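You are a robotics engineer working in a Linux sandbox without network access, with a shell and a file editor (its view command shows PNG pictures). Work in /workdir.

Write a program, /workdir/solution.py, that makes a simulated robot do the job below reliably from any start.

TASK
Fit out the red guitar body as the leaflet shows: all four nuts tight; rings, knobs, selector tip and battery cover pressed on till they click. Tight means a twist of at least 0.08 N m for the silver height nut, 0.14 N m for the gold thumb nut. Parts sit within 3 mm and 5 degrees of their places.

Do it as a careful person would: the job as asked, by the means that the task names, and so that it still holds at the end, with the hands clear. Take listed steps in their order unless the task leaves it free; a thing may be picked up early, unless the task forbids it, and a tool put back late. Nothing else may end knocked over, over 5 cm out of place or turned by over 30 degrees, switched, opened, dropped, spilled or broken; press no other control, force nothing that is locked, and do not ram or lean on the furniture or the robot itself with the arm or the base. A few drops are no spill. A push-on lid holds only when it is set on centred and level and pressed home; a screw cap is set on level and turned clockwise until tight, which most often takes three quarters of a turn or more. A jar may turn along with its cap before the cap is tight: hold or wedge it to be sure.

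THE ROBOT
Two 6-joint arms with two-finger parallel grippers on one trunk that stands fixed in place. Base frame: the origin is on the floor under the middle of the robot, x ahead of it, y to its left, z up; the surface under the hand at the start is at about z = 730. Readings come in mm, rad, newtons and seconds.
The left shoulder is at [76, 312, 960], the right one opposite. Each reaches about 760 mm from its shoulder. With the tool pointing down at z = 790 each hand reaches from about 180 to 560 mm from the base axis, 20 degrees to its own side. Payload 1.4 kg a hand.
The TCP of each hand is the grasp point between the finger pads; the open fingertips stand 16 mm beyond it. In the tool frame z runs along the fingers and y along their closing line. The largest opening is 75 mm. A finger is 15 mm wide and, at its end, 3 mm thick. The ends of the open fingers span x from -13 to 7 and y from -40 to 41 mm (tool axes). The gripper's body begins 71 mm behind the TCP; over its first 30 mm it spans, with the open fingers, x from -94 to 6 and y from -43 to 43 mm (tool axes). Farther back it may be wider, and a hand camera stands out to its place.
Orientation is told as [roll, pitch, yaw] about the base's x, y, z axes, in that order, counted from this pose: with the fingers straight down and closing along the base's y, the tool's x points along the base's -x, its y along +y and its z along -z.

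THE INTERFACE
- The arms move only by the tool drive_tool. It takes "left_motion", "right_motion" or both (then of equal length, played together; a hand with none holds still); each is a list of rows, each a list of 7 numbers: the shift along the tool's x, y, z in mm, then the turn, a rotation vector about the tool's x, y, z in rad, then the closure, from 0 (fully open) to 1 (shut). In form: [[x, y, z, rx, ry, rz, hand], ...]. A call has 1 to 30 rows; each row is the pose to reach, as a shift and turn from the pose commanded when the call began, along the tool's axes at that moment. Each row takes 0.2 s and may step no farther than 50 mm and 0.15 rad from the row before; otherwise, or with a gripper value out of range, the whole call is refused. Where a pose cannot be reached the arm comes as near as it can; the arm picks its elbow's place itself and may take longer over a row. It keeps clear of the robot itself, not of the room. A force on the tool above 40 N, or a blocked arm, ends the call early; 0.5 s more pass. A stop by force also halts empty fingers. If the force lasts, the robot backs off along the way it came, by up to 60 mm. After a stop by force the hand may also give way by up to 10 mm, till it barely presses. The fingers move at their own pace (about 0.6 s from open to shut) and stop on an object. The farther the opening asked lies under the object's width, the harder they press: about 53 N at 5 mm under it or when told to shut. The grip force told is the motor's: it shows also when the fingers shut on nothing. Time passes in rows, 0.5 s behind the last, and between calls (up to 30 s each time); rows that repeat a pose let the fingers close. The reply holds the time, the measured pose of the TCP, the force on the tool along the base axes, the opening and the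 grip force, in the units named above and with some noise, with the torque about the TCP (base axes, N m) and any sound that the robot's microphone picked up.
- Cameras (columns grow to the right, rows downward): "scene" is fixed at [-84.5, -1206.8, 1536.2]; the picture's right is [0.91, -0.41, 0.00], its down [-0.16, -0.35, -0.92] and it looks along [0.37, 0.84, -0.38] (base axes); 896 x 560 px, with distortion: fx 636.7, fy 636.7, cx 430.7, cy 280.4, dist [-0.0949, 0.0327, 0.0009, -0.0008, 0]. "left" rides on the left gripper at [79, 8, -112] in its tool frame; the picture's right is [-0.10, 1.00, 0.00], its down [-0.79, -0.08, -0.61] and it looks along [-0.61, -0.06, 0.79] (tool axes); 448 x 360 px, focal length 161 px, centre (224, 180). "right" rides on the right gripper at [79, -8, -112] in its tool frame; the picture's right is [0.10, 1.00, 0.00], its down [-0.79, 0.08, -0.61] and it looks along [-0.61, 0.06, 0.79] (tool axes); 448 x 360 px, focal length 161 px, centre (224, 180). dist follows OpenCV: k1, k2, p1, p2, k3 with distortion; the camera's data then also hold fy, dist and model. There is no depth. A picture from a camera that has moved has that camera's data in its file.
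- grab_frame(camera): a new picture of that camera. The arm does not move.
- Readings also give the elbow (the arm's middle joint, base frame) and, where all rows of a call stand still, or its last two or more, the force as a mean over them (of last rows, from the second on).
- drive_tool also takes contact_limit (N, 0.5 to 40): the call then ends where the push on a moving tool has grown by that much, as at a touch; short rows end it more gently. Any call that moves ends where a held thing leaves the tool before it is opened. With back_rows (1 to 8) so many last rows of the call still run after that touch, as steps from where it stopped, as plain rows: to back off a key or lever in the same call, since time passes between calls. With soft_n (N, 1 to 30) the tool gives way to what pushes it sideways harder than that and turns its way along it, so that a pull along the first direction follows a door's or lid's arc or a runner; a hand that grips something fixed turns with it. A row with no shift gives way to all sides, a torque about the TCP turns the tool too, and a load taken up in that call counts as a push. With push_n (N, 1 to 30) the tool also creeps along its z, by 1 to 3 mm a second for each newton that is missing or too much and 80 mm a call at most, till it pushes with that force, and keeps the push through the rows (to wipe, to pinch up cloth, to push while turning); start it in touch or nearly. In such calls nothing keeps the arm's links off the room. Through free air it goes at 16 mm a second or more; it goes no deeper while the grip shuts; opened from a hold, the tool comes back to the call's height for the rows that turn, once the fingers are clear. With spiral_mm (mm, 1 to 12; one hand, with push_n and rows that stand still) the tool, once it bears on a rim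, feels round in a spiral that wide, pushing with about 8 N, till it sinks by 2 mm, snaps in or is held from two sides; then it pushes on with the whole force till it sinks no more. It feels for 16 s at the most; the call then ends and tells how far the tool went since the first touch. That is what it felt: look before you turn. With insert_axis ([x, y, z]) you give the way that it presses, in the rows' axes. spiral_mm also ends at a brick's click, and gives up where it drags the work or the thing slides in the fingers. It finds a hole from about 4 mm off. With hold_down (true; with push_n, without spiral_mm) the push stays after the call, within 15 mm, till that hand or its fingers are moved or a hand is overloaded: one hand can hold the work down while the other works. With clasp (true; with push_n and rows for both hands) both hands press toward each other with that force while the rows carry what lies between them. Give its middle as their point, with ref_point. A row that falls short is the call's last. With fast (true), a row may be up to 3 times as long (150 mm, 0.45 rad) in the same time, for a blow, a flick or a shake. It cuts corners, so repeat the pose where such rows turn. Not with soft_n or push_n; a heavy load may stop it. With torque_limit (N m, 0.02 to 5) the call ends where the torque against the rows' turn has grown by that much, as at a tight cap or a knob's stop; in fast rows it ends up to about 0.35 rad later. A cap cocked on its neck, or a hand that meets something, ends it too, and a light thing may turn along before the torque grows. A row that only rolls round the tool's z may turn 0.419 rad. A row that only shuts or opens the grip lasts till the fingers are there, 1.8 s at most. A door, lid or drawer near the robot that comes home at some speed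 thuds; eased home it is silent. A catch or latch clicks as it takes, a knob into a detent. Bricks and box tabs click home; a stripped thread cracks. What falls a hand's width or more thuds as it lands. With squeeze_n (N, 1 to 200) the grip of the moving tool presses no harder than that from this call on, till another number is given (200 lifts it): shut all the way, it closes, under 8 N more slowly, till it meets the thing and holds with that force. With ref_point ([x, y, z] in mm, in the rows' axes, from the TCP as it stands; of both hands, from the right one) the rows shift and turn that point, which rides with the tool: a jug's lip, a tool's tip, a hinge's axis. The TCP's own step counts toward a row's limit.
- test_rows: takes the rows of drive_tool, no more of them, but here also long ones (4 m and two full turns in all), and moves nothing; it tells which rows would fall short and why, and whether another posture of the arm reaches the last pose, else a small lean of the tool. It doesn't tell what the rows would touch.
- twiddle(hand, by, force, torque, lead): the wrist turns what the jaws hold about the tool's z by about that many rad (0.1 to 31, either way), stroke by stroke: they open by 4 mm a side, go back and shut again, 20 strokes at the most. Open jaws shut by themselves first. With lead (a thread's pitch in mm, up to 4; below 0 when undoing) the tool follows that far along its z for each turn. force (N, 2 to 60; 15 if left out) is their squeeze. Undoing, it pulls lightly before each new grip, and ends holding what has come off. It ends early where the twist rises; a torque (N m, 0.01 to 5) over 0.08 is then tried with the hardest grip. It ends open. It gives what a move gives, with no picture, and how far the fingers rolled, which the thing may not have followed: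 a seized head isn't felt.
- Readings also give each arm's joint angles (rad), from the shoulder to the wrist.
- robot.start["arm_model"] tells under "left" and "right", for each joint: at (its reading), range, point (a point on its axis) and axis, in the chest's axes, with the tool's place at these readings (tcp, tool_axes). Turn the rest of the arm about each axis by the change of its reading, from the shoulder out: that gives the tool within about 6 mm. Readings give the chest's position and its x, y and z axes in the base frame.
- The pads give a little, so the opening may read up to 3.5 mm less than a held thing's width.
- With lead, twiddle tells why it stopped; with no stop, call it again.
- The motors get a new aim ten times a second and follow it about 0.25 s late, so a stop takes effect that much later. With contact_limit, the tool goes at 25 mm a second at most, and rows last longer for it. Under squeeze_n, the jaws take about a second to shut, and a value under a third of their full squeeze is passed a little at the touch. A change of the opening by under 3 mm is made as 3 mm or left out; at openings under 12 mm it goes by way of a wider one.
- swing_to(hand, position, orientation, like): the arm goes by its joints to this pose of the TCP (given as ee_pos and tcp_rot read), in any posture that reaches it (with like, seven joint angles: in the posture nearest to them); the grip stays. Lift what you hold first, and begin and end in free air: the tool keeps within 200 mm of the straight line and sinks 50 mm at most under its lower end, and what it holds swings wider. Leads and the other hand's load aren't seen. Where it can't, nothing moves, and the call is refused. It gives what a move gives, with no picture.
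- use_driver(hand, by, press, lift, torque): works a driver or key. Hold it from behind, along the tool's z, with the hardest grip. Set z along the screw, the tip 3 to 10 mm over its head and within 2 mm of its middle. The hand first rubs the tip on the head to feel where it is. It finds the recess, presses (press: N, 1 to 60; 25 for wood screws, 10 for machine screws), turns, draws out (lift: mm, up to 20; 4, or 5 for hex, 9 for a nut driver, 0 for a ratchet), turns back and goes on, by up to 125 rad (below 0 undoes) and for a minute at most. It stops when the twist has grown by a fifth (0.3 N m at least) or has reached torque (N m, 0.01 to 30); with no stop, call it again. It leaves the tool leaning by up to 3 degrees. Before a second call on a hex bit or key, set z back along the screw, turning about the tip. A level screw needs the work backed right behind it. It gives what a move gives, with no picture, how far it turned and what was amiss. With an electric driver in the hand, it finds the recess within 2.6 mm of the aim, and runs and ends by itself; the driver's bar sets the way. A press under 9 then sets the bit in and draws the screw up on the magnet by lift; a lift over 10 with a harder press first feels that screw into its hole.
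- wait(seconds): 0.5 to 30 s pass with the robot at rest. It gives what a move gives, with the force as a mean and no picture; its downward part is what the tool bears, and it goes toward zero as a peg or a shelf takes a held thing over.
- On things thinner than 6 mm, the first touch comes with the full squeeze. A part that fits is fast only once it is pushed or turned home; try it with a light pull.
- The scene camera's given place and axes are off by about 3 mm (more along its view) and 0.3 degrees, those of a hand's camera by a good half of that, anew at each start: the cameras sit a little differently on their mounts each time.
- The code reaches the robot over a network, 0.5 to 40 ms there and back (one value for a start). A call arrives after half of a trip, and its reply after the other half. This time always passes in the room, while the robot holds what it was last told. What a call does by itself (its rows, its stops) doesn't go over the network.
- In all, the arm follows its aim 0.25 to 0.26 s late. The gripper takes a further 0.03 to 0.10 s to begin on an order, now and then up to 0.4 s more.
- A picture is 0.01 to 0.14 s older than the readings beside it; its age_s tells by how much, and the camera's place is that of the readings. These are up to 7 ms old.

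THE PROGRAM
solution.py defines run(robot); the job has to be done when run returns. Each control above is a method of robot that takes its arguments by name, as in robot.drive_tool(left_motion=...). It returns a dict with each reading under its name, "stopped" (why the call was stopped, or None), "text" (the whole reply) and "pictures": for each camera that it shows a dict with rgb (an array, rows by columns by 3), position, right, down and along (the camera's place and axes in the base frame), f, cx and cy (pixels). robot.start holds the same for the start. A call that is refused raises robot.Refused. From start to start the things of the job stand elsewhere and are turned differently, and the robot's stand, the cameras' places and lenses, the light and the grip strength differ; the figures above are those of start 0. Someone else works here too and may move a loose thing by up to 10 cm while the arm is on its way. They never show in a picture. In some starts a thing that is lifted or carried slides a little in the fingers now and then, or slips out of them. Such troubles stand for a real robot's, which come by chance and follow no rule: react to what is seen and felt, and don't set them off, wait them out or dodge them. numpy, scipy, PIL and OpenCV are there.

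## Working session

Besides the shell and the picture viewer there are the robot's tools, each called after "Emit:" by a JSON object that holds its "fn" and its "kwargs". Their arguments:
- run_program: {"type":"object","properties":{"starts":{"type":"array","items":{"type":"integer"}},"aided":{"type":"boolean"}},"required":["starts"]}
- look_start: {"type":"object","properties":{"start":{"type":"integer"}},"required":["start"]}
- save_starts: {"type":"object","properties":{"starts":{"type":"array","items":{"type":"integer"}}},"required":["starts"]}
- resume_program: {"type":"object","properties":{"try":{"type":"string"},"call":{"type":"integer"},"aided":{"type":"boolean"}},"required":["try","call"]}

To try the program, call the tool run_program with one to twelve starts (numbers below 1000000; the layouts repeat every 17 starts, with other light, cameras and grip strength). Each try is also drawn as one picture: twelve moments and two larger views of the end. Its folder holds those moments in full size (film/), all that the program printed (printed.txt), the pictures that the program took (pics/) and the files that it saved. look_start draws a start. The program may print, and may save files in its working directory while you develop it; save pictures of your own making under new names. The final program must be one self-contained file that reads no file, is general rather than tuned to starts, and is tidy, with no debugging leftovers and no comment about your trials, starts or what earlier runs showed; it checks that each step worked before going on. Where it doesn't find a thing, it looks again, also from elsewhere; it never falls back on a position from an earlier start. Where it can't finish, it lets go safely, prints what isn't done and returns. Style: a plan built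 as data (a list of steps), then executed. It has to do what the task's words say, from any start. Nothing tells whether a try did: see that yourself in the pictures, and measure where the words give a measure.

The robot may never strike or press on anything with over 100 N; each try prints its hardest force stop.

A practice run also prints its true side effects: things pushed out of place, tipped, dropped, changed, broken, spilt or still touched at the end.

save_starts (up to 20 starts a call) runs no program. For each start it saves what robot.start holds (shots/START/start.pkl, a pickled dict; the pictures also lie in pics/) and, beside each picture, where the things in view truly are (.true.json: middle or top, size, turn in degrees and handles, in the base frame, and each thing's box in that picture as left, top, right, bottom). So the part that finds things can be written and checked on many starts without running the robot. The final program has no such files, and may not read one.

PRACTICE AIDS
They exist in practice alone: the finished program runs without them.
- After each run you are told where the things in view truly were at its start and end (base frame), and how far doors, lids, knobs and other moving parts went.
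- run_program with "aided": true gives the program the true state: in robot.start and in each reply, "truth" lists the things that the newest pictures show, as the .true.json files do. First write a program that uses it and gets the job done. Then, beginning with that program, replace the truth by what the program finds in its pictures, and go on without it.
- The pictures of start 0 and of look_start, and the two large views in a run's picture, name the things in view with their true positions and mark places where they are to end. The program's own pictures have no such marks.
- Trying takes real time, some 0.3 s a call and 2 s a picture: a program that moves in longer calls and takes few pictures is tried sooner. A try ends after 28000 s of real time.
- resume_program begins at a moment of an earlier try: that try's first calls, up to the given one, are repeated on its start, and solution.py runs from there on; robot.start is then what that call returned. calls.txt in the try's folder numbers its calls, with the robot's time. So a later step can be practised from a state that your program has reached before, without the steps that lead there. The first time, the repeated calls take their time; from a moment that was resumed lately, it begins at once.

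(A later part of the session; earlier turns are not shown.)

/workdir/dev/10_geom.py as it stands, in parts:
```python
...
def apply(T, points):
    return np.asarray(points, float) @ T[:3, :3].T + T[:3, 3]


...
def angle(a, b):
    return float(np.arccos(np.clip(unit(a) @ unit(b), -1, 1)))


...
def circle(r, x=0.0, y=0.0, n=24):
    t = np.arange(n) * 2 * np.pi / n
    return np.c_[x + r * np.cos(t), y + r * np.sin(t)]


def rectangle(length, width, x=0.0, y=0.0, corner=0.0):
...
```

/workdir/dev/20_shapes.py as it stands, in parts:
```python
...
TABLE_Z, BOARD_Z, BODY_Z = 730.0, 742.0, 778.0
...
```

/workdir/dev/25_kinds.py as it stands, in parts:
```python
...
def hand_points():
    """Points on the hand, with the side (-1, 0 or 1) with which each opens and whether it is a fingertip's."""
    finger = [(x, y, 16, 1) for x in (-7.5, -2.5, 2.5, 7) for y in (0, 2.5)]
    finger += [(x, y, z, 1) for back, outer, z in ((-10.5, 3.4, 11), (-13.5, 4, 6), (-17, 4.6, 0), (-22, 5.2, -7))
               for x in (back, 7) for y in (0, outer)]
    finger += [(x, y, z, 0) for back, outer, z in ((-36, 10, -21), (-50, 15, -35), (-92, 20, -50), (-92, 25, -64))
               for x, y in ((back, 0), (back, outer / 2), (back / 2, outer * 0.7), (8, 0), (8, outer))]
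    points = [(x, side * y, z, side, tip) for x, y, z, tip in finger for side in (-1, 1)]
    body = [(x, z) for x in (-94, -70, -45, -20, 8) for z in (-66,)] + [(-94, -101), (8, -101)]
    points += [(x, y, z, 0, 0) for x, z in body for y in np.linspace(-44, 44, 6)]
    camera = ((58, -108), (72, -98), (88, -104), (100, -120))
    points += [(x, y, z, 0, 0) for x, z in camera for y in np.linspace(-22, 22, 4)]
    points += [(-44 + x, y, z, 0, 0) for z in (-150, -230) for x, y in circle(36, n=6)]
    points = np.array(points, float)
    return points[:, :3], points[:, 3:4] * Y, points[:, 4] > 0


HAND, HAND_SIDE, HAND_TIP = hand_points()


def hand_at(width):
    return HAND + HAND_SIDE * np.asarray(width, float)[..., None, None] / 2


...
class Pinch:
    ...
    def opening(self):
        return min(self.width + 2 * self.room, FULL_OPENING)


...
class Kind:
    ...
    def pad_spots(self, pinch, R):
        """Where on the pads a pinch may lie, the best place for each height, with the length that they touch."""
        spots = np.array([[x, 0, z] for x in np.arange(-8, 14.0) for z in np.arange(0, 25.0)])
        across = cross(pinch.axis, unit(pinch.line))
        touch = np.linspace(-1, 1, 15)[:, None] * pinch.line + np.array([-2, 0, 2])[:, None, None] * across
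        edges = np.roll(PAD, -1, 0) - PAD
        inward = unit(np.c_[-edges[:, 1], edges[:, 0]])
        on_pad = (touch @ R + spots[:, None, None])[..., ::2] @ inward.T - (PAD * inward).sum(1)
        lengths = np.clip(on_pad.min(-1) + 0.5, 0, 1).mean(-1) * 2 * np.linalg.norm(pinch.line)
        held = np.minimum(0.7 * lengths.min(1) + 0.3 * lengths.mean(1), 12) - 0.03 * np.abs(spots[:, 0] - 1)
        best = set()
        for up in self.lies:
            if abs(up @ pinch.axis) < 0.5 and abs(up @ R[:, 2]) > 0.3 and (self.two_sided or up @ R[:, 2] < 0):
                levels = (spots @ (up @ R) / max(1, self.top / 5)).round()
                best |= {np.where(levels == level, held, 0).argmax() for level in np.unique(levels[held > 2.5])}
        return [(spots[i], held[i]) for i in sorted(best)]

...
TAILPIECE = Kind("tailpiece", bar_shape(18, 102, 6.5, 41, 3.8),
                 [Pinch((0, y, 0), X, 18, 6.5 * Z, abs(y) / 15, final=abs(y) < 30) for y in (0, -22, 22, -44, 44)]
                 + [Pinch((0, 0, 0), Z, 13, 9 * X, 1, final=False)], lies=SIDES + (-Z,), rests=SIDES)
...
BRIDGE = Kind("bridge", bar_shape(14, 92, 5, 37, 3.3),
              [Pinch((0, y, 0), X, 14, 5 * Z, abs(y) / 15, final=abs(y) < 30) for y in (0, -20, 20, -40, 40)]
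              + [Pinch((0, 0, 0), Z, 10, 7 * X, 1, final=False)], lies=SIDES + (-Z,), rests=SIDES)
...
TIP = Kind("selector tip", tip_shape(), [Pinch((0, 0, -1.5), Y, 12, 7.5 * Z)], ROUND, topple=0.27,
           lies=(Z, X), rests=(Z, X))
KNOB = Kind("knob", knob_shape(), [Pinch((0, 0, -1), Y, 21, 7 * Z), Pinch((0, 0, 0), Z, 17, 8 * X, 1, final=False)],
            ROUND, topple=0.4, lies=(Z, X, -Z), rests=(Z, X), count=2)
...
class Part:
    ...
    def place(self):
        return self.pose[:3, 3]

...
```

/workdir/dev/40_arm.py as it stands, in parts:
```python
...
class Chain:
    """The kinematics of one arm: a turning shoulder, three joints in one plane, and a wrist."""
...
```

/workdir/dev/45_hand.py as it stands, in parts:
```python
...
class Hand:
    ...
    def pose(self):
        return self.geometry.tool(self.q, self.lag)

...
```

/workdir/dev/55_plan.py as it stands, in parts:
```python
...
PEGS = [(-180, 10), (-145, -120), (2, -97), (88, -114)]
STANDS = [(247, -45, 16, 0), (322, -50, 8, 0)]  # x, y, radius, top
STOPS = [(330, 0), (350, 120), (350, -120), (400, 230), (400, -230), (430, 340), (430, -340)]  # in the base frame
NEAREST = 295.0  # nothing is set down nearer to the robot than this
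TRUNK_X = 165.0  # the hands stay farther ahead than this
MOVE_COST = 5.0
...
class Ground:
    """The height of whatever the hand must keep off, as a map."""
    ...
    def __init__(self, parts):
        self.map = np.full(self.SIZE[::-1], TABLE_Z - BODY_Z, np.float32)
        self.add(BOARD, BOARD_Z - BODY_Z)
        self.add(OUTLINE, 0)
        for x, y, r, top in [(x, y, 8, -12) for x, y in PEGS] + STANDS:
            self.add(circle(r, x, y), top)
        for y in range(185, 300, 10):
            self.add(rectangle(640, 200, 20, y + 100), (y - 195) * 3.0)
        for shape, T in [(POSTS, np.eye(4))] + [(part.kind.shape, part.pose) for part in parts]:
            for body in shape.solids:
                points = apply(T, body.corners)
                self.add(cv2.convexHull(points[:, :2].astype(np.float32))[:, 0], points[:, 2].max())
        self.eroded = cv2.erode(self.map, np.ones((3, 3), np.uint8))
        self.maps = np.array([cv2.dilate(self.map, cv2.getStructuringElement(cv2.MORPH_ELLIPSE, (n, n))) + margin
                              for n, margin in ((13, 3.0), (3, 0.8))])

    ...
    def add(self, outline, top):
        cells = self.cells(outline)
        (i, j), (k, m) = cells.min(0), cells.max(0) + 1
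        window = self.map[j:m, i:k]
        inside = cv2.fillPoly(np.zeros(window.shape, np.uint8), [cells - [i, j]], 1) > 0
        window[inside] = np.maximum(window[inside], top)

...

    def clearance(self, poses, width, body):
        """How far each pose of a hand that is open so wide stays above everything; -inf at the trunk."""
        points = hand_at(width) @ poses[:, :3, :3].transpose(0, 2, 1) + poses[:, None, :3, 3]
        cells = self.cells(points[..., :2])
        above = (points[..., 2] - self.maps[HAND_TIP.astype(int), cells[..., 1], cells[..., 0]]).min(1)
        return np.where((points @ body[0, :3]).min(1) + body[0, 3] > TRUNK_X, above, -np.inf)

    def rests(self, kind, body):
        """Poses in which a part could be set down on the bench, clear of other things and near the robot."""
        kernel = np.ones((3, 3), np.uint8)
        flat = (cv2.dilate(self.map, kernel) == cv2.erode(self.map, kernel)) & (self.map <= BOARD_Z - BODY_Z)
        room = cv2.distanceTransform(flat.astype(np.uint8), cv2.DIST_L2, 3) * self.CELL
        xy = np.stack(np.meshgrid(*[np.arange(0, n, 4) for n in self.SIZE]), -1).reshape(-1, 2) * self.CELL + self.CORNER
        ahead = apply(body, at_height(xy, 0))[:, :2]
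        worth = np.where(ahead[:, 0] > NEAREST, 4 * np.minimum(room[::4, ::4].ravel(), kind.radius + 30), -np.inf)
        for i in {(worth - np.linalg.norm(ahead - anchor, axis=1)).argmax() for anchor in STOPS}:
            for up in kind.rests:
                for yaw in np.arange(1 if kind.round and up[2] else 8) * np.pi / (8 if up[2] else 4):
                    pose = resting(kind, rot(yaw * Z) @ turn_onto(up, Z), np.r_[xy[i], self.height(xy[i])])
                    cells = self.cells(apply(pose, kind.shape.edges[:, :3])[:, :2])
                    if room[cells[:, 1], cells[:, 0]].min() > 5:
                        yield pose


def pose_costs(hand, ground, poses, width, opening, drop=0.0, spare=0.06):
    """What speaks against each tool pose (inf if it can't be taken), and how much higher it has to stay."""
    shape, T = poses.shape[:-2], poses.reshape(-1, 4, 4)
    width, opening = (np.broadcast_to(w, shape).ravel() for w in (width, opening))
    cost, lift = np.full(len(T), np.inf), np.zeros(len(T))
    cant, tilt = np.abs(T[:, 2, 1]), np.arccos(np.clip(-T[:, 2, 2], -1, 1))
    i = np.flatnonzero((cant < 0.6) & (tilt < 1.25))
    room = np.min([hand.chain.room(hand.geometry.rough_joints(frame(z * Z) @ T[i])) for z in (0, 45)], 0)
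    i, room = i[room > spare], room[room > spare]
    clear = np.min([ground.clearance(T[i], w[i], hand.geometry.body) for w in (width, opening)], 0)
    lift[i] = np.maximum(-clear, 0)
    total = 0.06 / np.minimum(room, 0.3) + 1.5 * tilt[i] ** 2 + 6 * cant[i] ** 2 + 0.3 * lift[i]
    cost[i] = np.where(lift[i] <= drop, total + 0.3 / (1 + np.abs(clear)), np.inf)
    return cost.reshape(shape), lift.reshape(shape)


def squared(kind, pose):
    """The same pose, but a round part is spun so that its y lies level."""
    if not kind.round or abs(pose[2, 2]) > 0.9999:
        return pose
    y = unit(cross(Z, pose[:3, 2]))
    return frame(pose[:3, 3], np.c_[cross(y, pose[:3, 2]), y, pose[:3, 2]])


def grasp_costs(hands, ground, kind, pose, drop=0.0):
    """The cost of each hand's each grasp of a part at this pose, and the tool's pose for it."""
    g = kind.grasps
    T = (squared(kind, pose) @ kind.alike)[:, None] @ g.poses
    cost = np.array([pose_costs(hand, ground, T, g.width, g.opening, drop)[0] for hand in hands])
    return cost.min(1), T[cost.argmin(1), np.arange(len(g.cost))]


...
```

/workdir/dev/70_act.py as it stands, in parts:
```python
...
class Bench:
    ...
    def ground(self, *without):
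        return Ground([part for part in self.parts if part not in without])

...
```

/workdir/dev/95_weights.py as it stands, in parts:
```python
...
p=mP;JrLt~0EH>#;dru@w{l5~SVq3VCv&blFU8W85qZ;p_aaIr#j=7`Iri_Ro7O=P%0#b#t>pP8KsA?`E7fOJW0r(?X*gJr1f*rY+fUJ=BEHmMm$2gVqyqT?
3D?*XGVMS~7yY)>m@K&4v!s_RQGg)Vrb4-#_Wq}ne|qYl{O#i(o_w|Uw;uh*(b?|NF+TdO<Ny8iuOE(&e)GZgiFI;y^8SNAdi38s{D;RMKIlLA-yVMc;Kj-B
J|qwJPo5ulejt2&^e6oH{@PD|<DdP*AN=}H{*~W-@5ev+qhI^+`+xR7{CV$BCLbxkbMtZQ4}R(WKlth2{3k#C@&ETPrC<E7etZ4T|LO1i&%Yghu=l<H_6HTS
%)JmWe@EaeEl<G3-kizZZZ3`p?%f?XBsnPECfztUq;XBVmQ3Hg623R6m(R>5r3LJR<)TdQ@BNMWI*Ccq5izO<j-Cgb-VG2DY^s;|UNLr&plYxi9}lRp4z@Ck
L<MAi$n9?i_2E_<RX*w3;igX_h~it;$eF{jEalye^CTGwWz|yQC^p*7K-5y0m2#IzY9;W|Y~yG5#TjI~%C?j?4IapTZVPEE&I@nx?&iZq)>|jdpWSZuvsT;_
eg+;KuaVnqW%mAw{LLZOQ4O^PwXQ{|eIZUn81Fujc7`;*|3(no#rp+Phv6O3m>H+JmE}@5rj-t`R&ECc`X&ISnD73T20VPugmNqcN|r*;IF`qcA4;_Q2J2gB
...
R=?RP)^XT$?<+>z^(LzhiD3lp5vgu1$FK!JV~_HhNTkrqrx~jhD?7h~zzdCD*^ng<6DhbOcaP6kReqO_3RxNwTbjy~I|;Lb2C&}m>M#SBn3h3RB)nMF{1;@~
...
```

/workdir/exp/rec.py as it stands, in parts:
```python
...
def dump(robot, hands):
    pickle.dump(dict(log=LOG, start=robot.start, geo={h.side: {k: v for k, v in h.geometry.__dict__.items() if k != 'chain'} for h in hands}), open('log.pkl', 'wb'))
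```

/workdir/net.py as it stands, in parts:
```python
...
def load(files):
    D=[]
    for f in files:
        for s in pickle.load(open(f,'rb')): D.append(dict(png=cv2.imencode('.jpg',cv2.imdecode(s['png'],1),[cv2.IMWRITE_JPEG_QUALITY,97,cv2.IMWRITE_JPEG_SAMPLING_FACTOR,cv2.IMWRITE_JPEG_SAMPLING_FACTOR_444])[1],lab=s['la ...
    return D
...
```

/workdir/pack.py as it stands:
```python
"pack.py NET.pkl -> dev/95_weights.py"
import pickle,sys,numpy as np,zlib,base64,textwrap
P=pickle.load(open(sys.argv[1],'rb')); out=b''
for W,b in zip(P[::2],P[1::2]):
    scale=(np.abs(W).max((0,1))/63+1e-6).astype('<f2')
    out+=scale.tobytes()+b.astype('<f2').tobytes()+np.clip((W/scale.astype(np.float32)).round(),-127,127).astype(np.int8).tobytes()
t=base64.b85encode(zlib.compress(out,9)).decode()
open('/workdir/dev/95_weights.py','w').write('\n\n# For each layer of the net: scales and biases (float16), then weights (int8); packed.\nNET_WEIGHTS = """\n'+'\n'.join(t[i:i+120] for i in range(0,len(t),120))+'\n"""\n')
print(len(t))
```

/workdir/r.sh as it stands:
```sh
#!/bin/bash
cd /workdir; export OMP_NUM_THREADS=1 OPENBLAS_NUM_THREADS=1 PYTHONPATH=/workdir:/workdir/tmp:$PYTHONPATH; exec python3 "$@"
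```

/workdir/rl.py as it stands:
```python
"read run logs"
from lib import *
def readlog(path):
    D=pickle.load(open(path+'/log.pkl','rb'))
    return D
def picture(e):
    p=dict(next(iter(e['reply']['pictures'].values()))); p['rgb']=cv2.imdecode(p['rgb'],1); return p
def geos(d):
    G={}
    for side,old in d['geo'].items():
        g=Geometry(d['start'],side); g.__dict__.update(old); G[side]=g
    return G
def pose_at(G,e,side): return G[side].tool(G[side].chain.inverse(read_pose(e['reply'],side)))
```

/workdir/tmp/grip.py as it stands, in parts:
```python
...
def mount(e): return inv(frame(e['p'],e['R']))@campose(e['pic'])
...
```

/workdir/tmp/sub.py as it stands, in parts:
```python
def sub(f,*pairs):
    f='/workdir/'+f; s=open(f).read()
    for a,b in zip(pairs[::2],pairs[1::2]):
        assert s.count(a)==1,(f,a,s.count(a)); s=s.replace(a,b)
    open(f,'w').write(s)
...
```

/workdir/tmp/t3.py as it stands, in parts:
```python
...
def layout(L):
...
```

View /workdir/tmp/o.png

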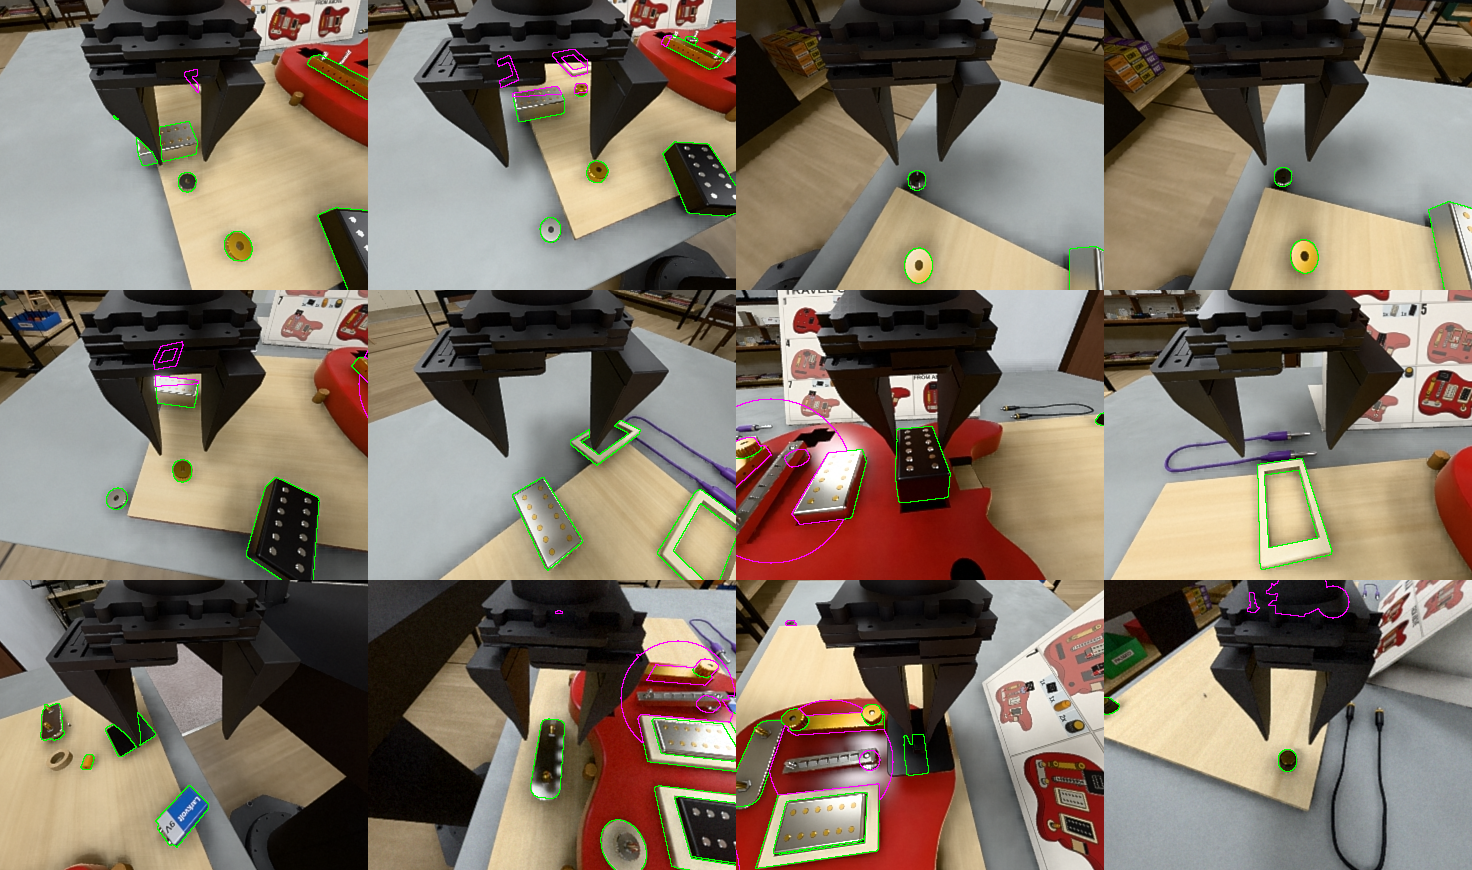

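```bash
cd /workdir && tail -1 tmp/net2.log; pkill -f "net.py data/net2"; sleep 1; cat > tmp/u3.py <<'E'
import pickle
D=pickle.load(open('data/set_021_start51.pkl','rb'))
D=D[:170]+D[170::3]
pickle.dump(D,open('data/set_021_start51.pkl','wb')); print(len(D))
E
./r.sh tmp/u3.py; python3 pack.py data/net2.pkl; cp data/net2.pkl data/net2_75k.pkl; (LR=1.2e-3 nohup python3 net.py data/net3.pkl 45000 data/net2_75k.pkl start29 > tmp/net3.log 2>&1 &)
cat > tmp/u4.py <<'E'
from lib import *
st=pickle.load(open('shots/0/start.pkl','rb')); c=Chain(st,'left')
print(np.diff(c.points[:5],axis=0).round(1).tolist(),c.wrist,c.low,c.high,c.shoulder)
E
./r.sh tmp/u4.py; cat tmp/t4.py | cut -c1-250; cat lib.py | head -20 | cut -c1-200
```

```text
70000 5773s loss 0.1359 up 0.120 [0.99 0.85 0.59 0.69 0.67 0.81 0.86 0.78 0.86 0.64 0.73 0.1  0.69 0.8 ]
301
99608
[[20.0, 0.0, 40.9], [-0.0, 0.0, 264.0], [-60.0, 0.0, 245.1], [0.0, 0.0, 74.0]] [ -44.11   -0.   -166.36] [-2.58 -1.54  0.03 -1.54  0.03 -2.06] [3.02 2.06 3.05 1.54 3.11 2.06] [ 60.  300.1 919. ]
from t3 import *
def why(L,step,n=4):
    hands,parts,body=layout(L)
    for kind,x,y,z,drop in GO[:step]:
        p=[p for p in parts if p.kind is kind and not p.fitted][0]; p.fitted=True; p.pose=frame([x,y,z-(5 if 'nut' in kind.name else 0)])
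    kind,x,y,z,drop=GO[step]; p=[p for p in parts if p.kind is kind and not p.fitted][0]; gr=Ground([q for q in parts if q is not p]); g=kind.grasps
    T=(frame([x,y,z])@kind.alike)[:,None]@g.poses; tilt=np.degrees(np.arccos(np.abs(g.poses[:,2,2]))); low=np.array([(apply(P,hand_at(w))[:,2]).min()-kind.bottom for P,w in zip(g.poses,g.width)])
    print('L',L,kind.name,len(g.cost))
    for h in hands:
        c,l=pose_costs(h,gr,T,g.width,g.opening,99); l=np.where(np.isfinite(c),l,np.inf); a=l.argmin(0); l=l.min(0); ok=np.isfinite(l)&g.final&(low>-1)
        for j in sorted(np.flatnonzero(ok),key=lambda j:l[j]+.1*g.cost[j])[:n]:
            P=apply(T[a[j],j],hand_at(g.opening[j])); cl=gr.cells(P[:,:2]); k=(P[:,2]-gr.maps[HAND_TIP.astype(int),cl[:,1],cl[:,0]]).argmin()
            print('  ',h.side,'tilt %.0f lift %.1f low %.1f cost %.1f pinch %d'%(tilt[j],l[j],low[j],g.cost[j],g.pinch[j]),HAND[k],P[k].round())
if __name__=='__main__':
    why(4,2); why(10,2,2); why(10,10,2); why(4,13,2); why(10,13,2); why(4,8,2)
    for k in KINDS: t=time.time(); n=len(k.grasps.cost); k.toppled; print(k.name,n,'%.1fs'%(time.time()-t),end='; ')
import build,pickle,inspect,time,glob,sys
exec(compile(build.source(),'<lib>','exec'))
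from tools import montage
from scipy.spatial import cKDTree
np.set_printoptions(suppress=True,precision=2,linewidth=200)
def campose(pic): return frame(pic['position'],rot(rotvec(np.c_[pic['right'],pic['down'],pic['along']])))
def defaults(f): return {k:v.default for k,v in inspect.signature(f).parameters.items() if isinstance(v.default,float)}
def aspieces(p): return [(p,np.eye(4))] if isinstance(p,Shape) else p
def refine(make,params,groups,its=4,sd=2.,reach=2,verbose=True,fixed=()):
    "groups: dicts views,pose,cov,prior,screens,arg"
    P=dict(params); keys=[k for k in P if k not in fixed]
    for it in range(its):
        A=np.eye(len(keys))/sd**2; b=np.array([(params[k]-P[k]) for k in keys])/sd**2; sc=[]; cache={}
        for g in groups:
            arg=g.get('arg',())
            if arg not in cache:
                base=aspieces(make(*arg,**P)); pts=lambda pc:np.vstack([apply(T,s.edges[:,:3]) for s,T in pc]); p0=pts(base); D=[]
                for k in keys:
                    p1=pts(aspieces(make(*arg,**{**P,k:P[k]+.01}))); d=(p1[cKDTree(p1).query(p0)[1]]-p0)/.01; d[np.linalg.norm(d,axis=1)>6]=0; D.append(d)
                cache[arg]=(base,cKDTree(p0),np.stack(D,-1))
```

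```bash
cd /workdir && cat tmp/sub.py; cat > tmp/e1.py <<'E'
from sub import *
sub('dev/25_kinds.py','''    """Points on the hand, with the side (-1, 0 or 1) with which each opens and whether it is a fingertip's."""''',
'''    """Points on the hand, how each moves with the opening and with the camera's side, and which are the fingertips'."""''',
'''    points = [(x, side * y, z, side, tip) for x, y, z, tip in finger for side in (-1, 1)]
    body = [(x, z) for x in (-94, -70, -45, -20, 8) for z in (-66,)] + [(-94, -101), (8, -101)]
    points += [(x, y, z, 0, 0) for x, z in body for y in np.linspace(-44, 44, 6)]
    camera = ((58, -108), (72, -98), (88, -104), (100, -120))
    points += [(x, y, z, 0, 0) for x, z in camera for y in np.linspace(-22, 22, 4)]
    points += [(-44 + x, y, z, 0, 0) for z in (-150, -230) for x, y in circle(36, n=6)]
    points = np.array(points, float)
    return points[:, :3], points[:, 3:4] * Y, points[:, 4] > 0


HAND, HAND_SIDE, HAND_TIP = hand_points()


def hand_at(width):
    return HAND + HAND_SIDE * np.asarray(width, float)[..., None, None] / 2
''','''    points = [(x, side * y, z, side / 2, 0, tip) for x, y, z, tip in finger for side in (-1, 1)]
    body = [(x, -66) for x in (-94, -70, -45, -20, 8)] + [(-94, -101), (8, -101)]
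    points += [(x, y, z, 0, 0, 0) for x, z in body for y in np.linspace(-44, 44, 6)]
    camera = ((58, -108), (72, -98), (88, -104), (100, -120))
    points += [(x, y, z, 0, 1, 0) for x, z in camera for y in (-15, 0, 15)]
    points += [(-44 + x, y, z, 0, 0, 0) for z in (-150, -230) for x, y in circle(36, n=6)]
    points = np.array(points, float)
    return points[:, :3], points[:, 3:4] * Y, points[:, 4:5] * Y, points[:, 5].astype(int)


HAND, HAND_OPENS, HAND_CAMERA, HAND_TIP = hand_points()


def hand_at(width, camera_y=0.0):
    return HAND + HAND_CAMERA * camera_y + HAND_OPENS * np.asarray(width, float)[..., None, None]
''')
sub('dev/55_plan.py','''STANDS = [(247, -45, 16, 0), (322, -50, 8, 0)]  # x, y, radius, top
''','''STANDS = [(247, -45, 16, 0), (322, -50, 8, 0)]  # x, y, radius, top
TABLE = rectangle(1400, 520, 0, 40)
LEAFLET_X, LEAFLET_Y = 240, 198
''','''        for y in range(185, 300, 10):
            self.add(rectangle(640, 200, 20, y + 100), (y - 195) * 3.0)
''','''        for y in range(LEAFLET_Y - 10, 300, 5):
            self.add(rectangle(2 * LEAFLET_X, 200, 0, y + 100), (y - LEAFLET_Y) * 3.0)
''','''                              for n, margin in ((13, 3.0), (3, 0.8))])''','''                              for n, margin in ((5, 1.0), (3, 0.8), (13, 4.0), (7, 0.8))])''',
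'''    def clearance(self, poses, width, body):
        """How far each pose of a hand that is open so wide stays above everything; -inf at the trunk."""
        points = hand_at(width) @ poses[:, :3, :3].transpose(0, 2, 1) + poses[:, None, :3, 3]
        cells = self.cells(points[..., :2])
        above = (points[..., 2] - self.maps[HAND_TIP.astype(int), cells[..., 1], cells[..., 0]]).min(1)
        return np.where((points @ body[0, :3]).min(1) + body[0, 3] > TRUNK_X, above, -np.inf)
''','''    def clearance(self, geometry, poses, width):
        """How far each pose of a hand stays above everything, with scant and with ample margins; -inf at the trunk."""
        points = hand_at(width, geometry.mount[1, 3]) @ poses[:, :3, :3].transpose(0, 2, 1) + poses[:, None, :3, 3]
        i, j = self.cells(points[..., :2]).transpose(2, 0, 1)
        above = [(points[..., 2] - self.maps[HAND_TIP + ample, j, i]).min(1) for ample in (0, 2)]
        return np.where((points @ geometry.body[0, :3]).min(1) + geometry.body[0, 3] > TRUNK_X, above, -np.inf)
''','''(self.map <= BOARD_Z - BODY_Z)''','''(self.map == BOARD_Z - BODY_Z)''',
'''    clear = np.min([ground.clearance(T[i], w[i], hand.geometry.body) for w in (width, opening)], 0)
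    lift[i] = np.maximum(-clear, 0)
    total = 0.06 / np.minimum(room, 0.3) + 1.5 * tilt[i] ** 2 + 6 * cant[i] ** 2 + 0.3 * lift[i]
    cost[i] = np.where(lift[i] <= drop, total + 0.3 / (1 + np.abs(clear)), np.inf)
''','''    scant, ample = np.min([ground.clearance(hand.geometry, T[i], w[i]) for w in (width, opening)], 0)
    lift[i] = np.maximum(-scant, 0)
    total = 0.06 / np.minimum(room, 0.3) + 1.5 * tilt[i] ** 2 + 6 * cant[i] ** 2 + 0.3 * lift[i]
    total += 0.3 / (1 + np.abs(scant)) + 0.5 * np.clip(np.maximum(scant, -drop).clip(max=0) - ample, 0, 4)
    cost[i] = np.where(lift[i] <= drop, total, np.inf)
''')
E
./r.sh tmp/e1.py && sed -i 's/^GO=.*/GO=[(s.kind,s.seat[0],s.seat[1],s.seat[2]+s.thread,s.drop) for s in PLAN]/' tmp/t3.py && time ./r.sh tmp/t3.py 0 4 9 10 2>&1 | cut -c1-600
```

```text
def sub(f,*pairs):
    f='/workdir/'+f; s=open(f).read()
    for a,b in zip(pairs[::2],pairs[1::2]):
        assert s.count(a)==1,(f,a,s.count(a)); s=s.replace(a,b)
    open(f,'w').write(s)
def between(f,a,b,new):
    f='/workdir/'+f; s=open(f).read(); assert s.count(a)==1,(f,a,s.count(a)); i=s.index(a); j=s.index(b,i) if b else len(s)
    open(f,'w').write(s[:i]+new+s[j:])
L0 (517, -8) 20 moves 23s: tai l7;nut l14 [l30/105];nut l0 [l7/180];bri l22;nut l7 [l30/135];nut l0 [l0/180];pic l22;pic l30;rin l37;rin l30;bat r0 l30;sel r0;pla r22;cov r29 l30;tip r32 r7;kno r7;kno r29
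L4 (567, -58) 21 moves 42s: tai l22;nut l37 [r52/90];nut l14 [l30/119];bri NONE[724  11 735] T0;nut l29 [l45/105];nut l0 [l30/135];pic l37;pic l7 r22;rin l37;rin l52;bat l45;sel r0;pla r22;cov r37 l45;tip r35 r7;kno r47 r30 l0;kno r22
L9 (467, 42) 21 moves 38s: tai l0;nut l0 [l7/180];nut l0 [l0/180];bri l0;nut l11 l0 [l7/180];nut l30 [l0/180];pic l0;pic l15;rin l22;rin l19 l15;bat r0 l0;sel r0;pla r12 l0;cov r11 l7;tip NONE[ 455 -225  748] T85;kno r0;kno r29
L10 (567, -108) 22 moves 67s: tai l29;nut l44 [r45/90];nut l7 r7 [r30/119];bri l37;nut l37 [l52/90];nut l14 [l30/119];pic l44;pic l22 r15;rin l49 r22;rin l30 r30;bat r52;sel r0;pla r25 r14;cov r44 r52;tip NONE[ 402 -236  748] T87;kno r44;kno r7
real	2m51.599s
user	2m42.597s
sys	0m7.494s
```

```bash
cd /workdir && cat > tmp/u5.py <<'E'
from t3 import *
def show(L,kind,n=0):
    hands,parts,body=layout(L); p=[p for p in parts if p.kind is kind][n]
    gr=Ground([q for q in parts if q is not p]); g=kind.grasps
    print(L,kind.name,p.place.round(),p.pose[:3,2].round(2),'near',[(q.kind.name,(q.place-p.place).round().tolist()) for q in parts if q is not p and np.linalg.norm(q.place-p.place)<75])
    T=(squared(kind,p.pose)@kind.alike)[:,None]@g.poses
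    for h in hands:
        c,l=pose_costs(h,gr,T,g.width,g.opening,99,0.0); l=np.where(np.isfinite(c),l,np.inf); a=l.argmin(0); l=l.min(0); ok=np.isfinite(l)
        for j in sorted(np.flatnonzero(ok),key=lambda j:l[j]+.1*g.cost[j])[:3]:
            W=T[a[j],j]; P=apply(W,hand_at(g.opening[j],h.geometry.mount[1,3])); cl=gr.cells(P[:,:2]); k=(P[:,2]-gr.maps[HAND_TIP,cl[:,1],cl[:,0]]).argmin()
            print('  ',h.side,'tilt %.0f lift %.1f cost %.1f pinch %d lean %d'%(np.degrees(angle(W[:3,2],-Z)),l[j],g.cost[j],g.pinch[j],g.lean[j]),HAND[k],P[k].round())
if __name__=='__main__':
  show(9,TIP); show(10,TIP); show(4,BRIDGE)
E
./r.sh tmp/u5.py; ./r.sh tmp/t3.py 1 2 3 5 6 7 8 11 12 13 14 15 16 2>&1 | cut -c1-600
```

```text
9 selector tip [268. -11. -30.] [-0.5   0.86  0.07] near [('knob', [-19.0, 37.0, 3.0])]
   left tilt 30 lift 32.0 cost 0.7 pinch 0 lean 12 [-17.   -4.6   0. ] [259. -39. -31.]
   left tilt 30 lift 32.3 cost 1.6 pinch 0 lean 11 [-13.5  -4.    6. ] [259. -36. -32.]
   left tilt 30 lift 33.3 cost 0.7 pinch 0 lean 11 [-13.5  -4.    6. ] [258. -34. -32.]
   right tilt 18 lift 1.4 cost 0.8 pinch 0 lean 39 [-7.5  0.  16. ] [276.   3. -37.]
   right tilt 18 lift 2.9 cost 0.7 pinch 0 lean 39 [-7.5  0.  16. ] [277.   2. -38.]
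   right tilt 18 lift 3.3 cost 0.7 pinch 0 lean 39 [-7.5  0.  16. ] [278.  -0. -38.]
10 selector tip [ 129. -164.  -30.] [0.43 0.9  0.04] near []
   right tilt 20 lift 1.6 cost 0.8 pinch 0 lean 39 [-7.5  0.  16. ] [ 146. -163.  -37.]
   right tilt 20 lift 2.3 cost 1.0 pinch 0 lean 39 [-7.5  0.  16. ] [ 146. -161.  -38.]
   right tilt 28 lift 2.3 cost 0.7 pinch 0 lean 40 [-7.5  0.  16. ] [ 144. -166.  -38.]
4 bridge [-68. 158. -43.] [0. 0. 1.] near []
L1 (567, -58) 24 moves 92s: tai l22;nut l37 [r52/90];nut l45 [l30/119];bri l30;nut l16 l29 [l45/105];nut l0 [l30/135];pic l37;pic r22;rin l46 r30;rin l52;bat r14 l45;sel r44;pla r45 l7;cov r7 l45;tip r8 r37 r7;kno r7;kno l7
L2 (567, 42) 23 moves 62s: tai l15;nut l29 [l37/105];nut l0 [l15/165];bri l37;nut l47 l22 [l45/119];nut l31 l0 [l7/180];pic l22;pic l37;rin l30 l22;rin l37;bat r22 l37;sel r0;pla r44 l0;cov r0 l37;tip NONE[ 430 -206  748] T83;kno l0;kno r0 l0
L3 (517, -8) 22 moves 44s: tai l7;nut l14 [l30/105];nut l0 [l7/180];bri l22;nut l24 l7 [l30/135];nut l0 [l0/180];pic l22;pic l12 r15;rin l41 l22;rin l30;bat r29 l30;sel r0;pla r35 l0;cov r7 l30;tip NONE[ 604 -388  748] T88;kno r7;kno r22
L5 (517, -8) 19 moves 43s: tai l7;nut l14 [l30/105];nut l0 [l7/180];bri l22;nut l14 [l30/135];nut l15 l0 [l0/180];pic l22;pic l6 r15;rin l25 l22;rin l37;bat r0 l30;sel r29;pla r30;(no battery cover);tip NONE[ 482 -375  748] T87;kno r7;kno r22
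L6 (517, -58) 23 moves 25s: tai r20 l15;nut l22 [l30/90];nut l0 [l15/180];bri l22;nut l22 [l30/105];nut l0 [l7/180];pic l25 r22;pic l0 r7;rin l38 r22;rin l45;bat r45;sel r0;pla r40 l0;cov r44;tip r36 r7;kno r0;kno r22
L7 (567, -8) 22 moves 62s: tai NONE[371 245 737] T0;nut l37 [l37/75];nut l0 [l22/135];bri l22;nut l29 [l45/105];nut l37 l0 [l15/165];pic l24 l30;pic l45;rin l22 l30;rin l45;bat r0 l45;sel r0;pla r10 l0;cov r0 l45;tip r34 r7;kno r22;kno NONE[ 722 -257  740] T96
L8 (567, 42) 26 moves 50s: tai l15;nut l29 [l37/105];nut l12 l0 [l15/165];bri l30;nut l22 [l45/119];nut l0 [l7/180];pic l22;pic l15 r30;rin l44 l22;rin l37;bat r0 l37;sel r0;pla r45 l0;cov r22 l37;tip r0 r37 r14;kno r29;kno r52 l0
L11 (567, -58) 24 moves 45s: tai l22;nut l37 [r52/90];nut l14 [l30/119];bri l37;nut l30 [l45/105];nut l0 [l30/135];pic r19 r30;pic l45 r22;rin l10 l37;rin l52;bat r18 l45;sel r0;pla r29;cov r0 l45;tip r7 r37 r7;kno l0;kno r22
L12 (467, -8) 20 moves 15s: tai l0;nut l0 [l15/180];nut l0 [l0/180];bri l14;nut l0 [l7/180];nut l0 [l0/180];pic l7;pic l0 r7;rin l7 l7;rin l22;bat l7;sel l0;pla r0 l0;(no battery cover);tip r36 r7;kno r0;kno r7
L13 (467, 42) 18 moves 15s: tai l0;nut l0 [l7/180];nut l7 [l0/180];bri l7;nut l0 [l7/180];nut l0 [l0/180];pic l0;pic l15;rin l22;rin l14;bat r0 l0;sel r0;pla r22;cov r0 l0;tip NONE[639 -57 736] T89;kno r0;kno r29
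L14 (467, -58) 21 moves 60s: tai l0;nut l0 [l22/119];nut l30 l0 [l7/180];bri l7;nut l0 l0 [l15/165];nut l0 [l0/180];pic l15;pic l30;rin l14;rin l30;bat r30 l22;sel r0;pla r14;cov r37;tip r33 r7;kno r7;kno r0
L15 (517, -8) 22 moves 20s: tai l7;nut l14 [l30/105];nut l0 [l7/180];bri l14;nut l7 [l30/135];nut l0 [l0/180];pic l22;pic l25 r15;rin l31 l22;rin l29;bat r0 l30;sel r0;pla r22;cov r17 l30;tip r37 r7;kno l0;kno r22
L16 (467, -108) 19 moves 19s: tai l7;nut l22 [r22/119];nut l0 [r0/180];bri l15;nut l7 [l30/119];nut l0 [l7/180];pic l30;pic l0 r0;rin l30 r0;rin l0 r15;bat r29;sel r5 r0;pla r0;(no battery cover);tip NONE[ 469 -547  736] T88;kno r0;kno r14
```

```bash
cd /workdir && cat > tmp/e2.py <<'E'
from sub import *
sub('dev/25_kinds.py','''            if abs(up @ pinch.axis) < 0.5 and abs(up @ R[:, 2]) > 0.3 and (self.two_sided or up @ R[:, 2] < 0):
''','''            either_way = self.two_sided or self.round and not up[2]
            if abs(up @ pinch.axis) < 0.5 and abs(up @ R[:, 2]) > 0.3 and (either_way or up @ R[:, 2] < 0):
''')
E
./r.sh tmp/e2.py; cat > tmp/u6.py <<'E'
from u5 import *
for L in (2,3,5,9,10,13,16):
    hands,parts,body=layout(L); p=[p for p in parts if p.kind is TIP][0]
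    c=grasp_costs(hands,Ground([q for q in parts if q is not p]),TIP,p.pose)[0]
    print(L,p.place.round(),c.min(1).round(1),np.isfinite(c).sum(1))
    if not np.isfinite(c).any(): show(L,TIP)
show(7,TAILPIECE); show(7,KNOB,0); show(7,KNOB,1)
E
./r.sh tmp/u6.py; cat tmp/t8.py | cut -c1-220
```

```text
2 [ 249. -136.  -30.] [1.2 0.3] [ 5 18]
3 [381.  88. -30.] [inf inf] [0 0]
3 selector tip [381.  88. -30.] [-0.91  0.41  0.03] near []
   right tilt 15 lift 0.3 cost 2.9 pinch 0 lean 12 [-7.5 -2.5 16. ] [382.  70. -36.]
   right tilt 15 lift 0.4 cost 2.9 pinch 0 lean 36 [ 7.   2.5 16. ] [383.  70. -36.]
   right tilt 54 lift 1.4 cost 0.8 pinch 0 lean 29 [ 7.  0. 16.] [385. 102. -37.]
5 [368. -34. -30.] [inf 0.3] [ 0 16]
9 [268. -11. -30.] [inf 2.3] [0 7]
10 [ 129. -164.  -30.] [1.4 0.3] [ 3 20]
13 [100. 173. -42.] [inf inf] [0 0]
13 selector tip [100. 173. -42.] [-0.03 -1.    0.01] near []
   left tilt 46 lift 17.9 cost 1.4 pinch 0 lean 7 [  88.   15. -104.] [ 56.  34. -17.]
   left tilt 46 lift 21.2 cost 0.7 pinch 0 lean 7 [  88.   15. -104.] [ 58.  36. -20.]
   left tilt 46 lift 21.3 cost 2.1 pinch 0 lean 7 [  88.   15. -104.] [ 58.  26. -20.]
   right tilt 37 lift 0.9 cost 1.4 pinch 0 lean 7 [  88.    0. -104.] [104.  33.   0.]
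   right tilt 37 lift 4.6 cost 0.7 pinch 0 lean 7 [  88.    0. -104.] [104.  35.  -4.]
   right tilt 37 lift 4.8 cost 0.7 pinch 0 lean 7 [  88.  -15. -104.] [119.  36.  -4.]
16 [440.   3. -42.] [inf inf] [0 0]
16 selector tip [440.   3. -42.] [0.93 0.36 0.02] near [('selector', [23.0, -58.0, 10.0])]
   right tilt 22 lift 2.1 cost 1.6 pinch 0 lean 34 [ 7.  -2.5 16. ] [441. -13. -49.]
   right tilt 31 lift 3.3 cost 1.1 pinch 0 lean 32 [7. 0. 6.] [429.  13. -38.]
   right tilt 30 lift 4.9 cost 2.9 pinch 0 lean 36 [ 7.  -2.5 16. ] [437. -13. -51.]
7 tailpiece [-252. -195.  -41.] [0. 0. 1.] near []
   left tilt 0 lift 3.3 cost 2.2 pinch 0 lean 0 [ 7.  0. 16.] [-246. -178.  -38.]
   left tilt 0 lift 3.3 cost 3.6 pinch 1 lean 0 [ 7.  0. 16.] [-268. -178.  -38.]
   left tilt 0 lift 3.3 cost 3.6 pinch 2 lean 0 [-7.5  0.  16. ] [-265. -178.  -38.]
   right tilt 30 lift 4.6 cost 5.5 pinch 4 lean 44 [ 7.  0. 16.] [-207. -178.  -40.]
   right tilt 45 lift 4.9 cost 2.5 pinch 0 lean 42 [ 7.  0. 16.] [-252. -178.  -40.]
   right tilt 45 lift 4.9 cost 3.9 pinch 1 lean 42 [ 7.  0. 16.] [-274. -178.  -40.]
7 knob [338. -32. -27.] [0. 0. 1.] near [('selector', [-21.0, 50.0, 12.0])]
   right tilt 0 lift 0.0 cost 0.7 pinch 0 lean 0 [-7.5 -2.5 16. ] [352. -50. -35.]
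   right tilt 0 lift 0.0 cost 0.7 pinch 0 lean 0 [-7.5 -2.5 16. ] [352. -50. -34.]
   right tilt 7 lift 0.0 cost 0.7 pinch 0 lean 47 [ 7.  -2.5 16. ] [338. -54. -34.]
7 knob [250. 156. -38.] [-0.18 -0.98 -0.12] near []
   right tilt 44 lift 0.0 cost 1.5 pinch 0 lean 7 [7. 0. 6.] [267. 147. -35.]
   right tilt 52 lift 0.2 cost 2.9 pinch 0 lean 6 [  88.  -15. -104.] [250.  24. -35.]
   right tilt 53 lift 0.9 cost 1.2 pinch 0 lean 6 [ 7.   2.5 16. ] [232. 161. -48.]
from rl import *
d=readlog('runs/021_start63'); names={}
for e in d['log']:
    for t in (e.get('reply') or {}).get('truth') or []: names[t['name']]=t
print([ (n,t.get('centre') or t.get('top')) for n,t in names.items() if not any(w in n for w in ('nut','knob','ring','pickup','battery','tip','plate','bridge','tail'))])
pics=[e for e in d['log'] if e['call']=='grab_frame']; G=geos(d)
from tools import rect,grid
acc=None
for e in pics[:28]:
    side=e['args']['camera']; g=G[side]; pic=picture(e); given=inv(read_pose(d['start'],side))@camera_pose(d['start']['pictures'][side]); T=g.tool(g.chain.inverse(camera_pose(pic)@inv(given)))
    v=View(pic,T@g.mount,[(sh,T@l) for sh,l in hand_pieces(75)])
    xs,ys=np.meshgrid(np.arange(-750,750,1.),np.arange(330,-330,-1.)); P=np.stack([xs,ys,xs*0-48],-1)
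    w=v.shows(P[::4,::4].reshape(-1,3)).reshape(P[::4,::4].shape[:2]); w=cv2.resize(w.astype(np.float32),xs.shape[::-1])/np.linalg.norm(P-v.eye,axis=2)**12*1e27
    im=sample(v.pixels,v.project(P)[0]); acc=(im*w[...,None],w) if acc is None else (acc[0]+im*w[...,None],acc[1]+w)
im=(acc[0]/(acc[1][...,None]+1e-20)).astype(np.uint8)[...,::-1].copy(); cv2.imwrite('tmp/a.png',grid(im,-750,750,-330,330,1,50))
```

```bash
cd /workdir && awk '/^thumb nut t 929/,/strokes/' runs/021_start51/say.txt | grep -E "load|dab" | cut -c1-110 | paste - - | cut -c1-200 | head -24; cat vl.py | cut -c1-250
```

```text
    load 0.74 value 0.31 gain 0.01 moved 1.1 err [-0.3  0.2  0.1] trueT 0	    load 0.69 value -0.03 gain 0.00 moved 2.7 err [ 1.  -0.4 -1.9] trueT 2
    load 0.67 value -0.07 gain -0.01 moved 0.1 err [ 0.1  0.1 -1.7] trueT 0	  dab 0 aim [3.2 3.2] top 3.2 landed [3.8 3.6 3.5] now [4.4 5.4 2. ]
    load 0.63 value -0.09 gain 0.02 moved 0.1 err [ 0.4 -0.4 -1.2] trueT 0	  dab 1 aim [0. 0.] top 2.0 landed [-0.6  0.3  1.8] now [-1.5 -0.   1.8]
    load 0.69 value -0.05 gain 0.02 moved 0.1 err [ 0.1  0.3 -1. ] trueT 0	  dab 2 aim [ 0.8 -0.2] top 2.0 landed [0.8 0.3 3.4] now [ 1.6 -1.4  1.4]
    load 0.72 value -0.01 gain 0.02 moved 0.1 err [-0.1  0.5 -1.7] trueT 0	  dab 3 aim [ 0. -1.] top 2.0 landed [ 0.7 -0.2  1.9] now [ 1.  -0.3  1.6]
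    load 0.68 value -0.07 gain 0.02 moved 0.1 err [ 0.4  0.1 -1.1] trueT 0	  dab 4 aim [-0.5 -1.2] top 2.0 landed [-0.1 -1.5  1.9] now [ 0.5 -2.   1.5]
    load 0.66 value -0.06 gain 0.01 moved 0.2 err [ 0.5  0.3 -1.3] trueT 1	  dab 5 aim [-0.2  1.5] top 2.0 landed [-0.2  1.6  3. ] now [-1.   0.5  1.7]
    load 0.73 value 0.02 gain 0.00 moved 0.1 err [ 0.4  0.  -1.1] trueT 1	  dab 6 aim [-1.5 -0.5] top 2.0 landed [-0.6 -0.1  3.9] now [ 0.9 -0.2  1.9]
    load 0.72 value 0.04 gain 0.00 moved 0.2 err [ 0.7  0.1 -0.9] trueT 0	  dab 7 aim [-1.8 -0.8] top 2.0 landed [-0.6 -0.8  5.3] now [ 0.1 -2.6  1.8]
    load 0.74 value 0.04 gain 0.01 moved 0.1 err [ 0.4  0.  -0.8] trueT 1	  dab 8 aim [ 1.8 -1. ] top 2.0 landed [ 1.3 -0.1  5.8] now [ 0.5 -3.3  1.8]
    load 0.71 value 0.02 gain -0.00 moved 0.0 err [ 0.7 -0.3 -1.2] trueT 1	  dab 9 aim [-2.   0.5] top 2.0 landed [-1.1  1.5  3.5] now [-1.3 -0.5  2.1]
    load 0.75 value 0.06 gain 0.00 moved 0.1 err [-0.1 -0.3 -1.2] trueT 1	  dab 10 aim [-2.2 -0.2] top 2.1 landed [-2.6 -1.6  3.3] now [-3.5 -2.6  2.3]
    load 0.69 value 0.03 gain 0.01 moved 0.1 err [ 0.6  0.3 -1.3] trueT 1	  dab 11 aim [1.5 1.5] top 2.3 landed [1.4 0.8 4.2] now [2.1 0.3 2.1]
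    load 0.69 value -0.03 gain 0.00 moved 0.1 err [ 0.3  0.1 -1.1] trueT 1	  dab 12 aim [ 1.5 -1.8] top 2.3 landed [ 0.  -0.8  4.9] now [ 0.8 -2.5  1.9]
    load 0.77 value 0.08 gain -0.00 moved 0.1 err [ 0.4  0.  -0.6] trueT 0	  dab 13 aim [-2.2  0.2] top 2.3 landed [-2.9  0.4  2.5] now [-2.5 -0.1  2.1]
    load 0.68 value -0.03 gain 0.01 moved 0.2 err [ 0.3 -0.1 -0.8] trueT 1	    load 0.77 value 0.11 gain 0.05 moved 1.8 err [-0.1 -0.1  0.3] trueT 1
    load 0.67 value -0.20 gain -0.04 moved 0.3 err [ 0.1 -0.  -1.1] trueT 1	    load 0.70 value -0.26 gain -0.01 moved 0.1 err [ 0.3  0.6 -0.8] trueT 1
  dab 0 aim [3.2 3.2] top 3.2 landed [4.2 2.2 3. ] now [4.2 1.9 2.5]	    load 0.65 value -0.32 gain 0.08 moved 0.2 err [ 0.   0.  -1.2] trueT 0
  dab 1 aim [0. 0.] top 2.5 landed [-0.3 -0.8  2.8] now [ 0.5 -1.7  2.3]	    load 0.67 value -0.19 gain -0.03 moved 0.1 err [ 0.5  0.1 -0.5] trueT 2
  dab 2 aim [0.2 0.5] top 2.5 landed [2.1 1.5 2.8] now [1.4 1.8 2.5]	    load 0.65 value -0.30 gain 0.09 moved 0.1 err [ 0.6  0.6 -0.8] trueT 1
  dab 3 aim [0.  0.8] top 2.5 landed [-1.3  1.2  0.9] now [ 0.2  1.  -2. ]	
"overlay of the fit notes of a run: vl.py RUN first last [radius]"
from rl import *
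def show(run,a,b,r=45,tags=('load','fit'),out='tmp/a.png',s=4,cols=4,kind=None):
    d=readlog(run); ims=[]; pic=None; K={k.name:k for k in globals().values() if isinstance(k,Kind)}
    for e in d['log']:
        if e['call']=='grab_frame': pic=e
        if e.get('tag') in tags and a<=pic['n']<=b and kind in (None,e['kind']):
            v=View(picture(pic),e['view']); im=draw(v,K[e['kind']].shape,e['pose'],s=s)
            im=draw(v,[(p,np.eye(4)) for p in (POSTS,*POCKETS.values())],np.eye(4),im,s,(255,255,0))
            c=cut(im,v,e['pose'][:3,3]-[0,0,8*(e['tag']=='load')],r,s,380); cv2.putText(c,'%d %s %.2f'%(pic['n'],e['tag'],e['score']),(4,16),0,.55,(0,255,255),2); ims.append(c)
            if 'twist' in e: print(pic['n'],e['kind'],e['twist'][:3],np.degrees(e['twist'][3:]),'%.2f'%e['score'],e['pose'][:3,3])
    montage(ims,cols,out)
if __name__=='__main__': show('runs/'+sys.argv[1],int(sys.argv[2]),int(sys.argv[3]),*map(int,sys.argv[4:5]),**({'kind':sys.argv[5]} if len(sys.argv)>5 else {}))
```

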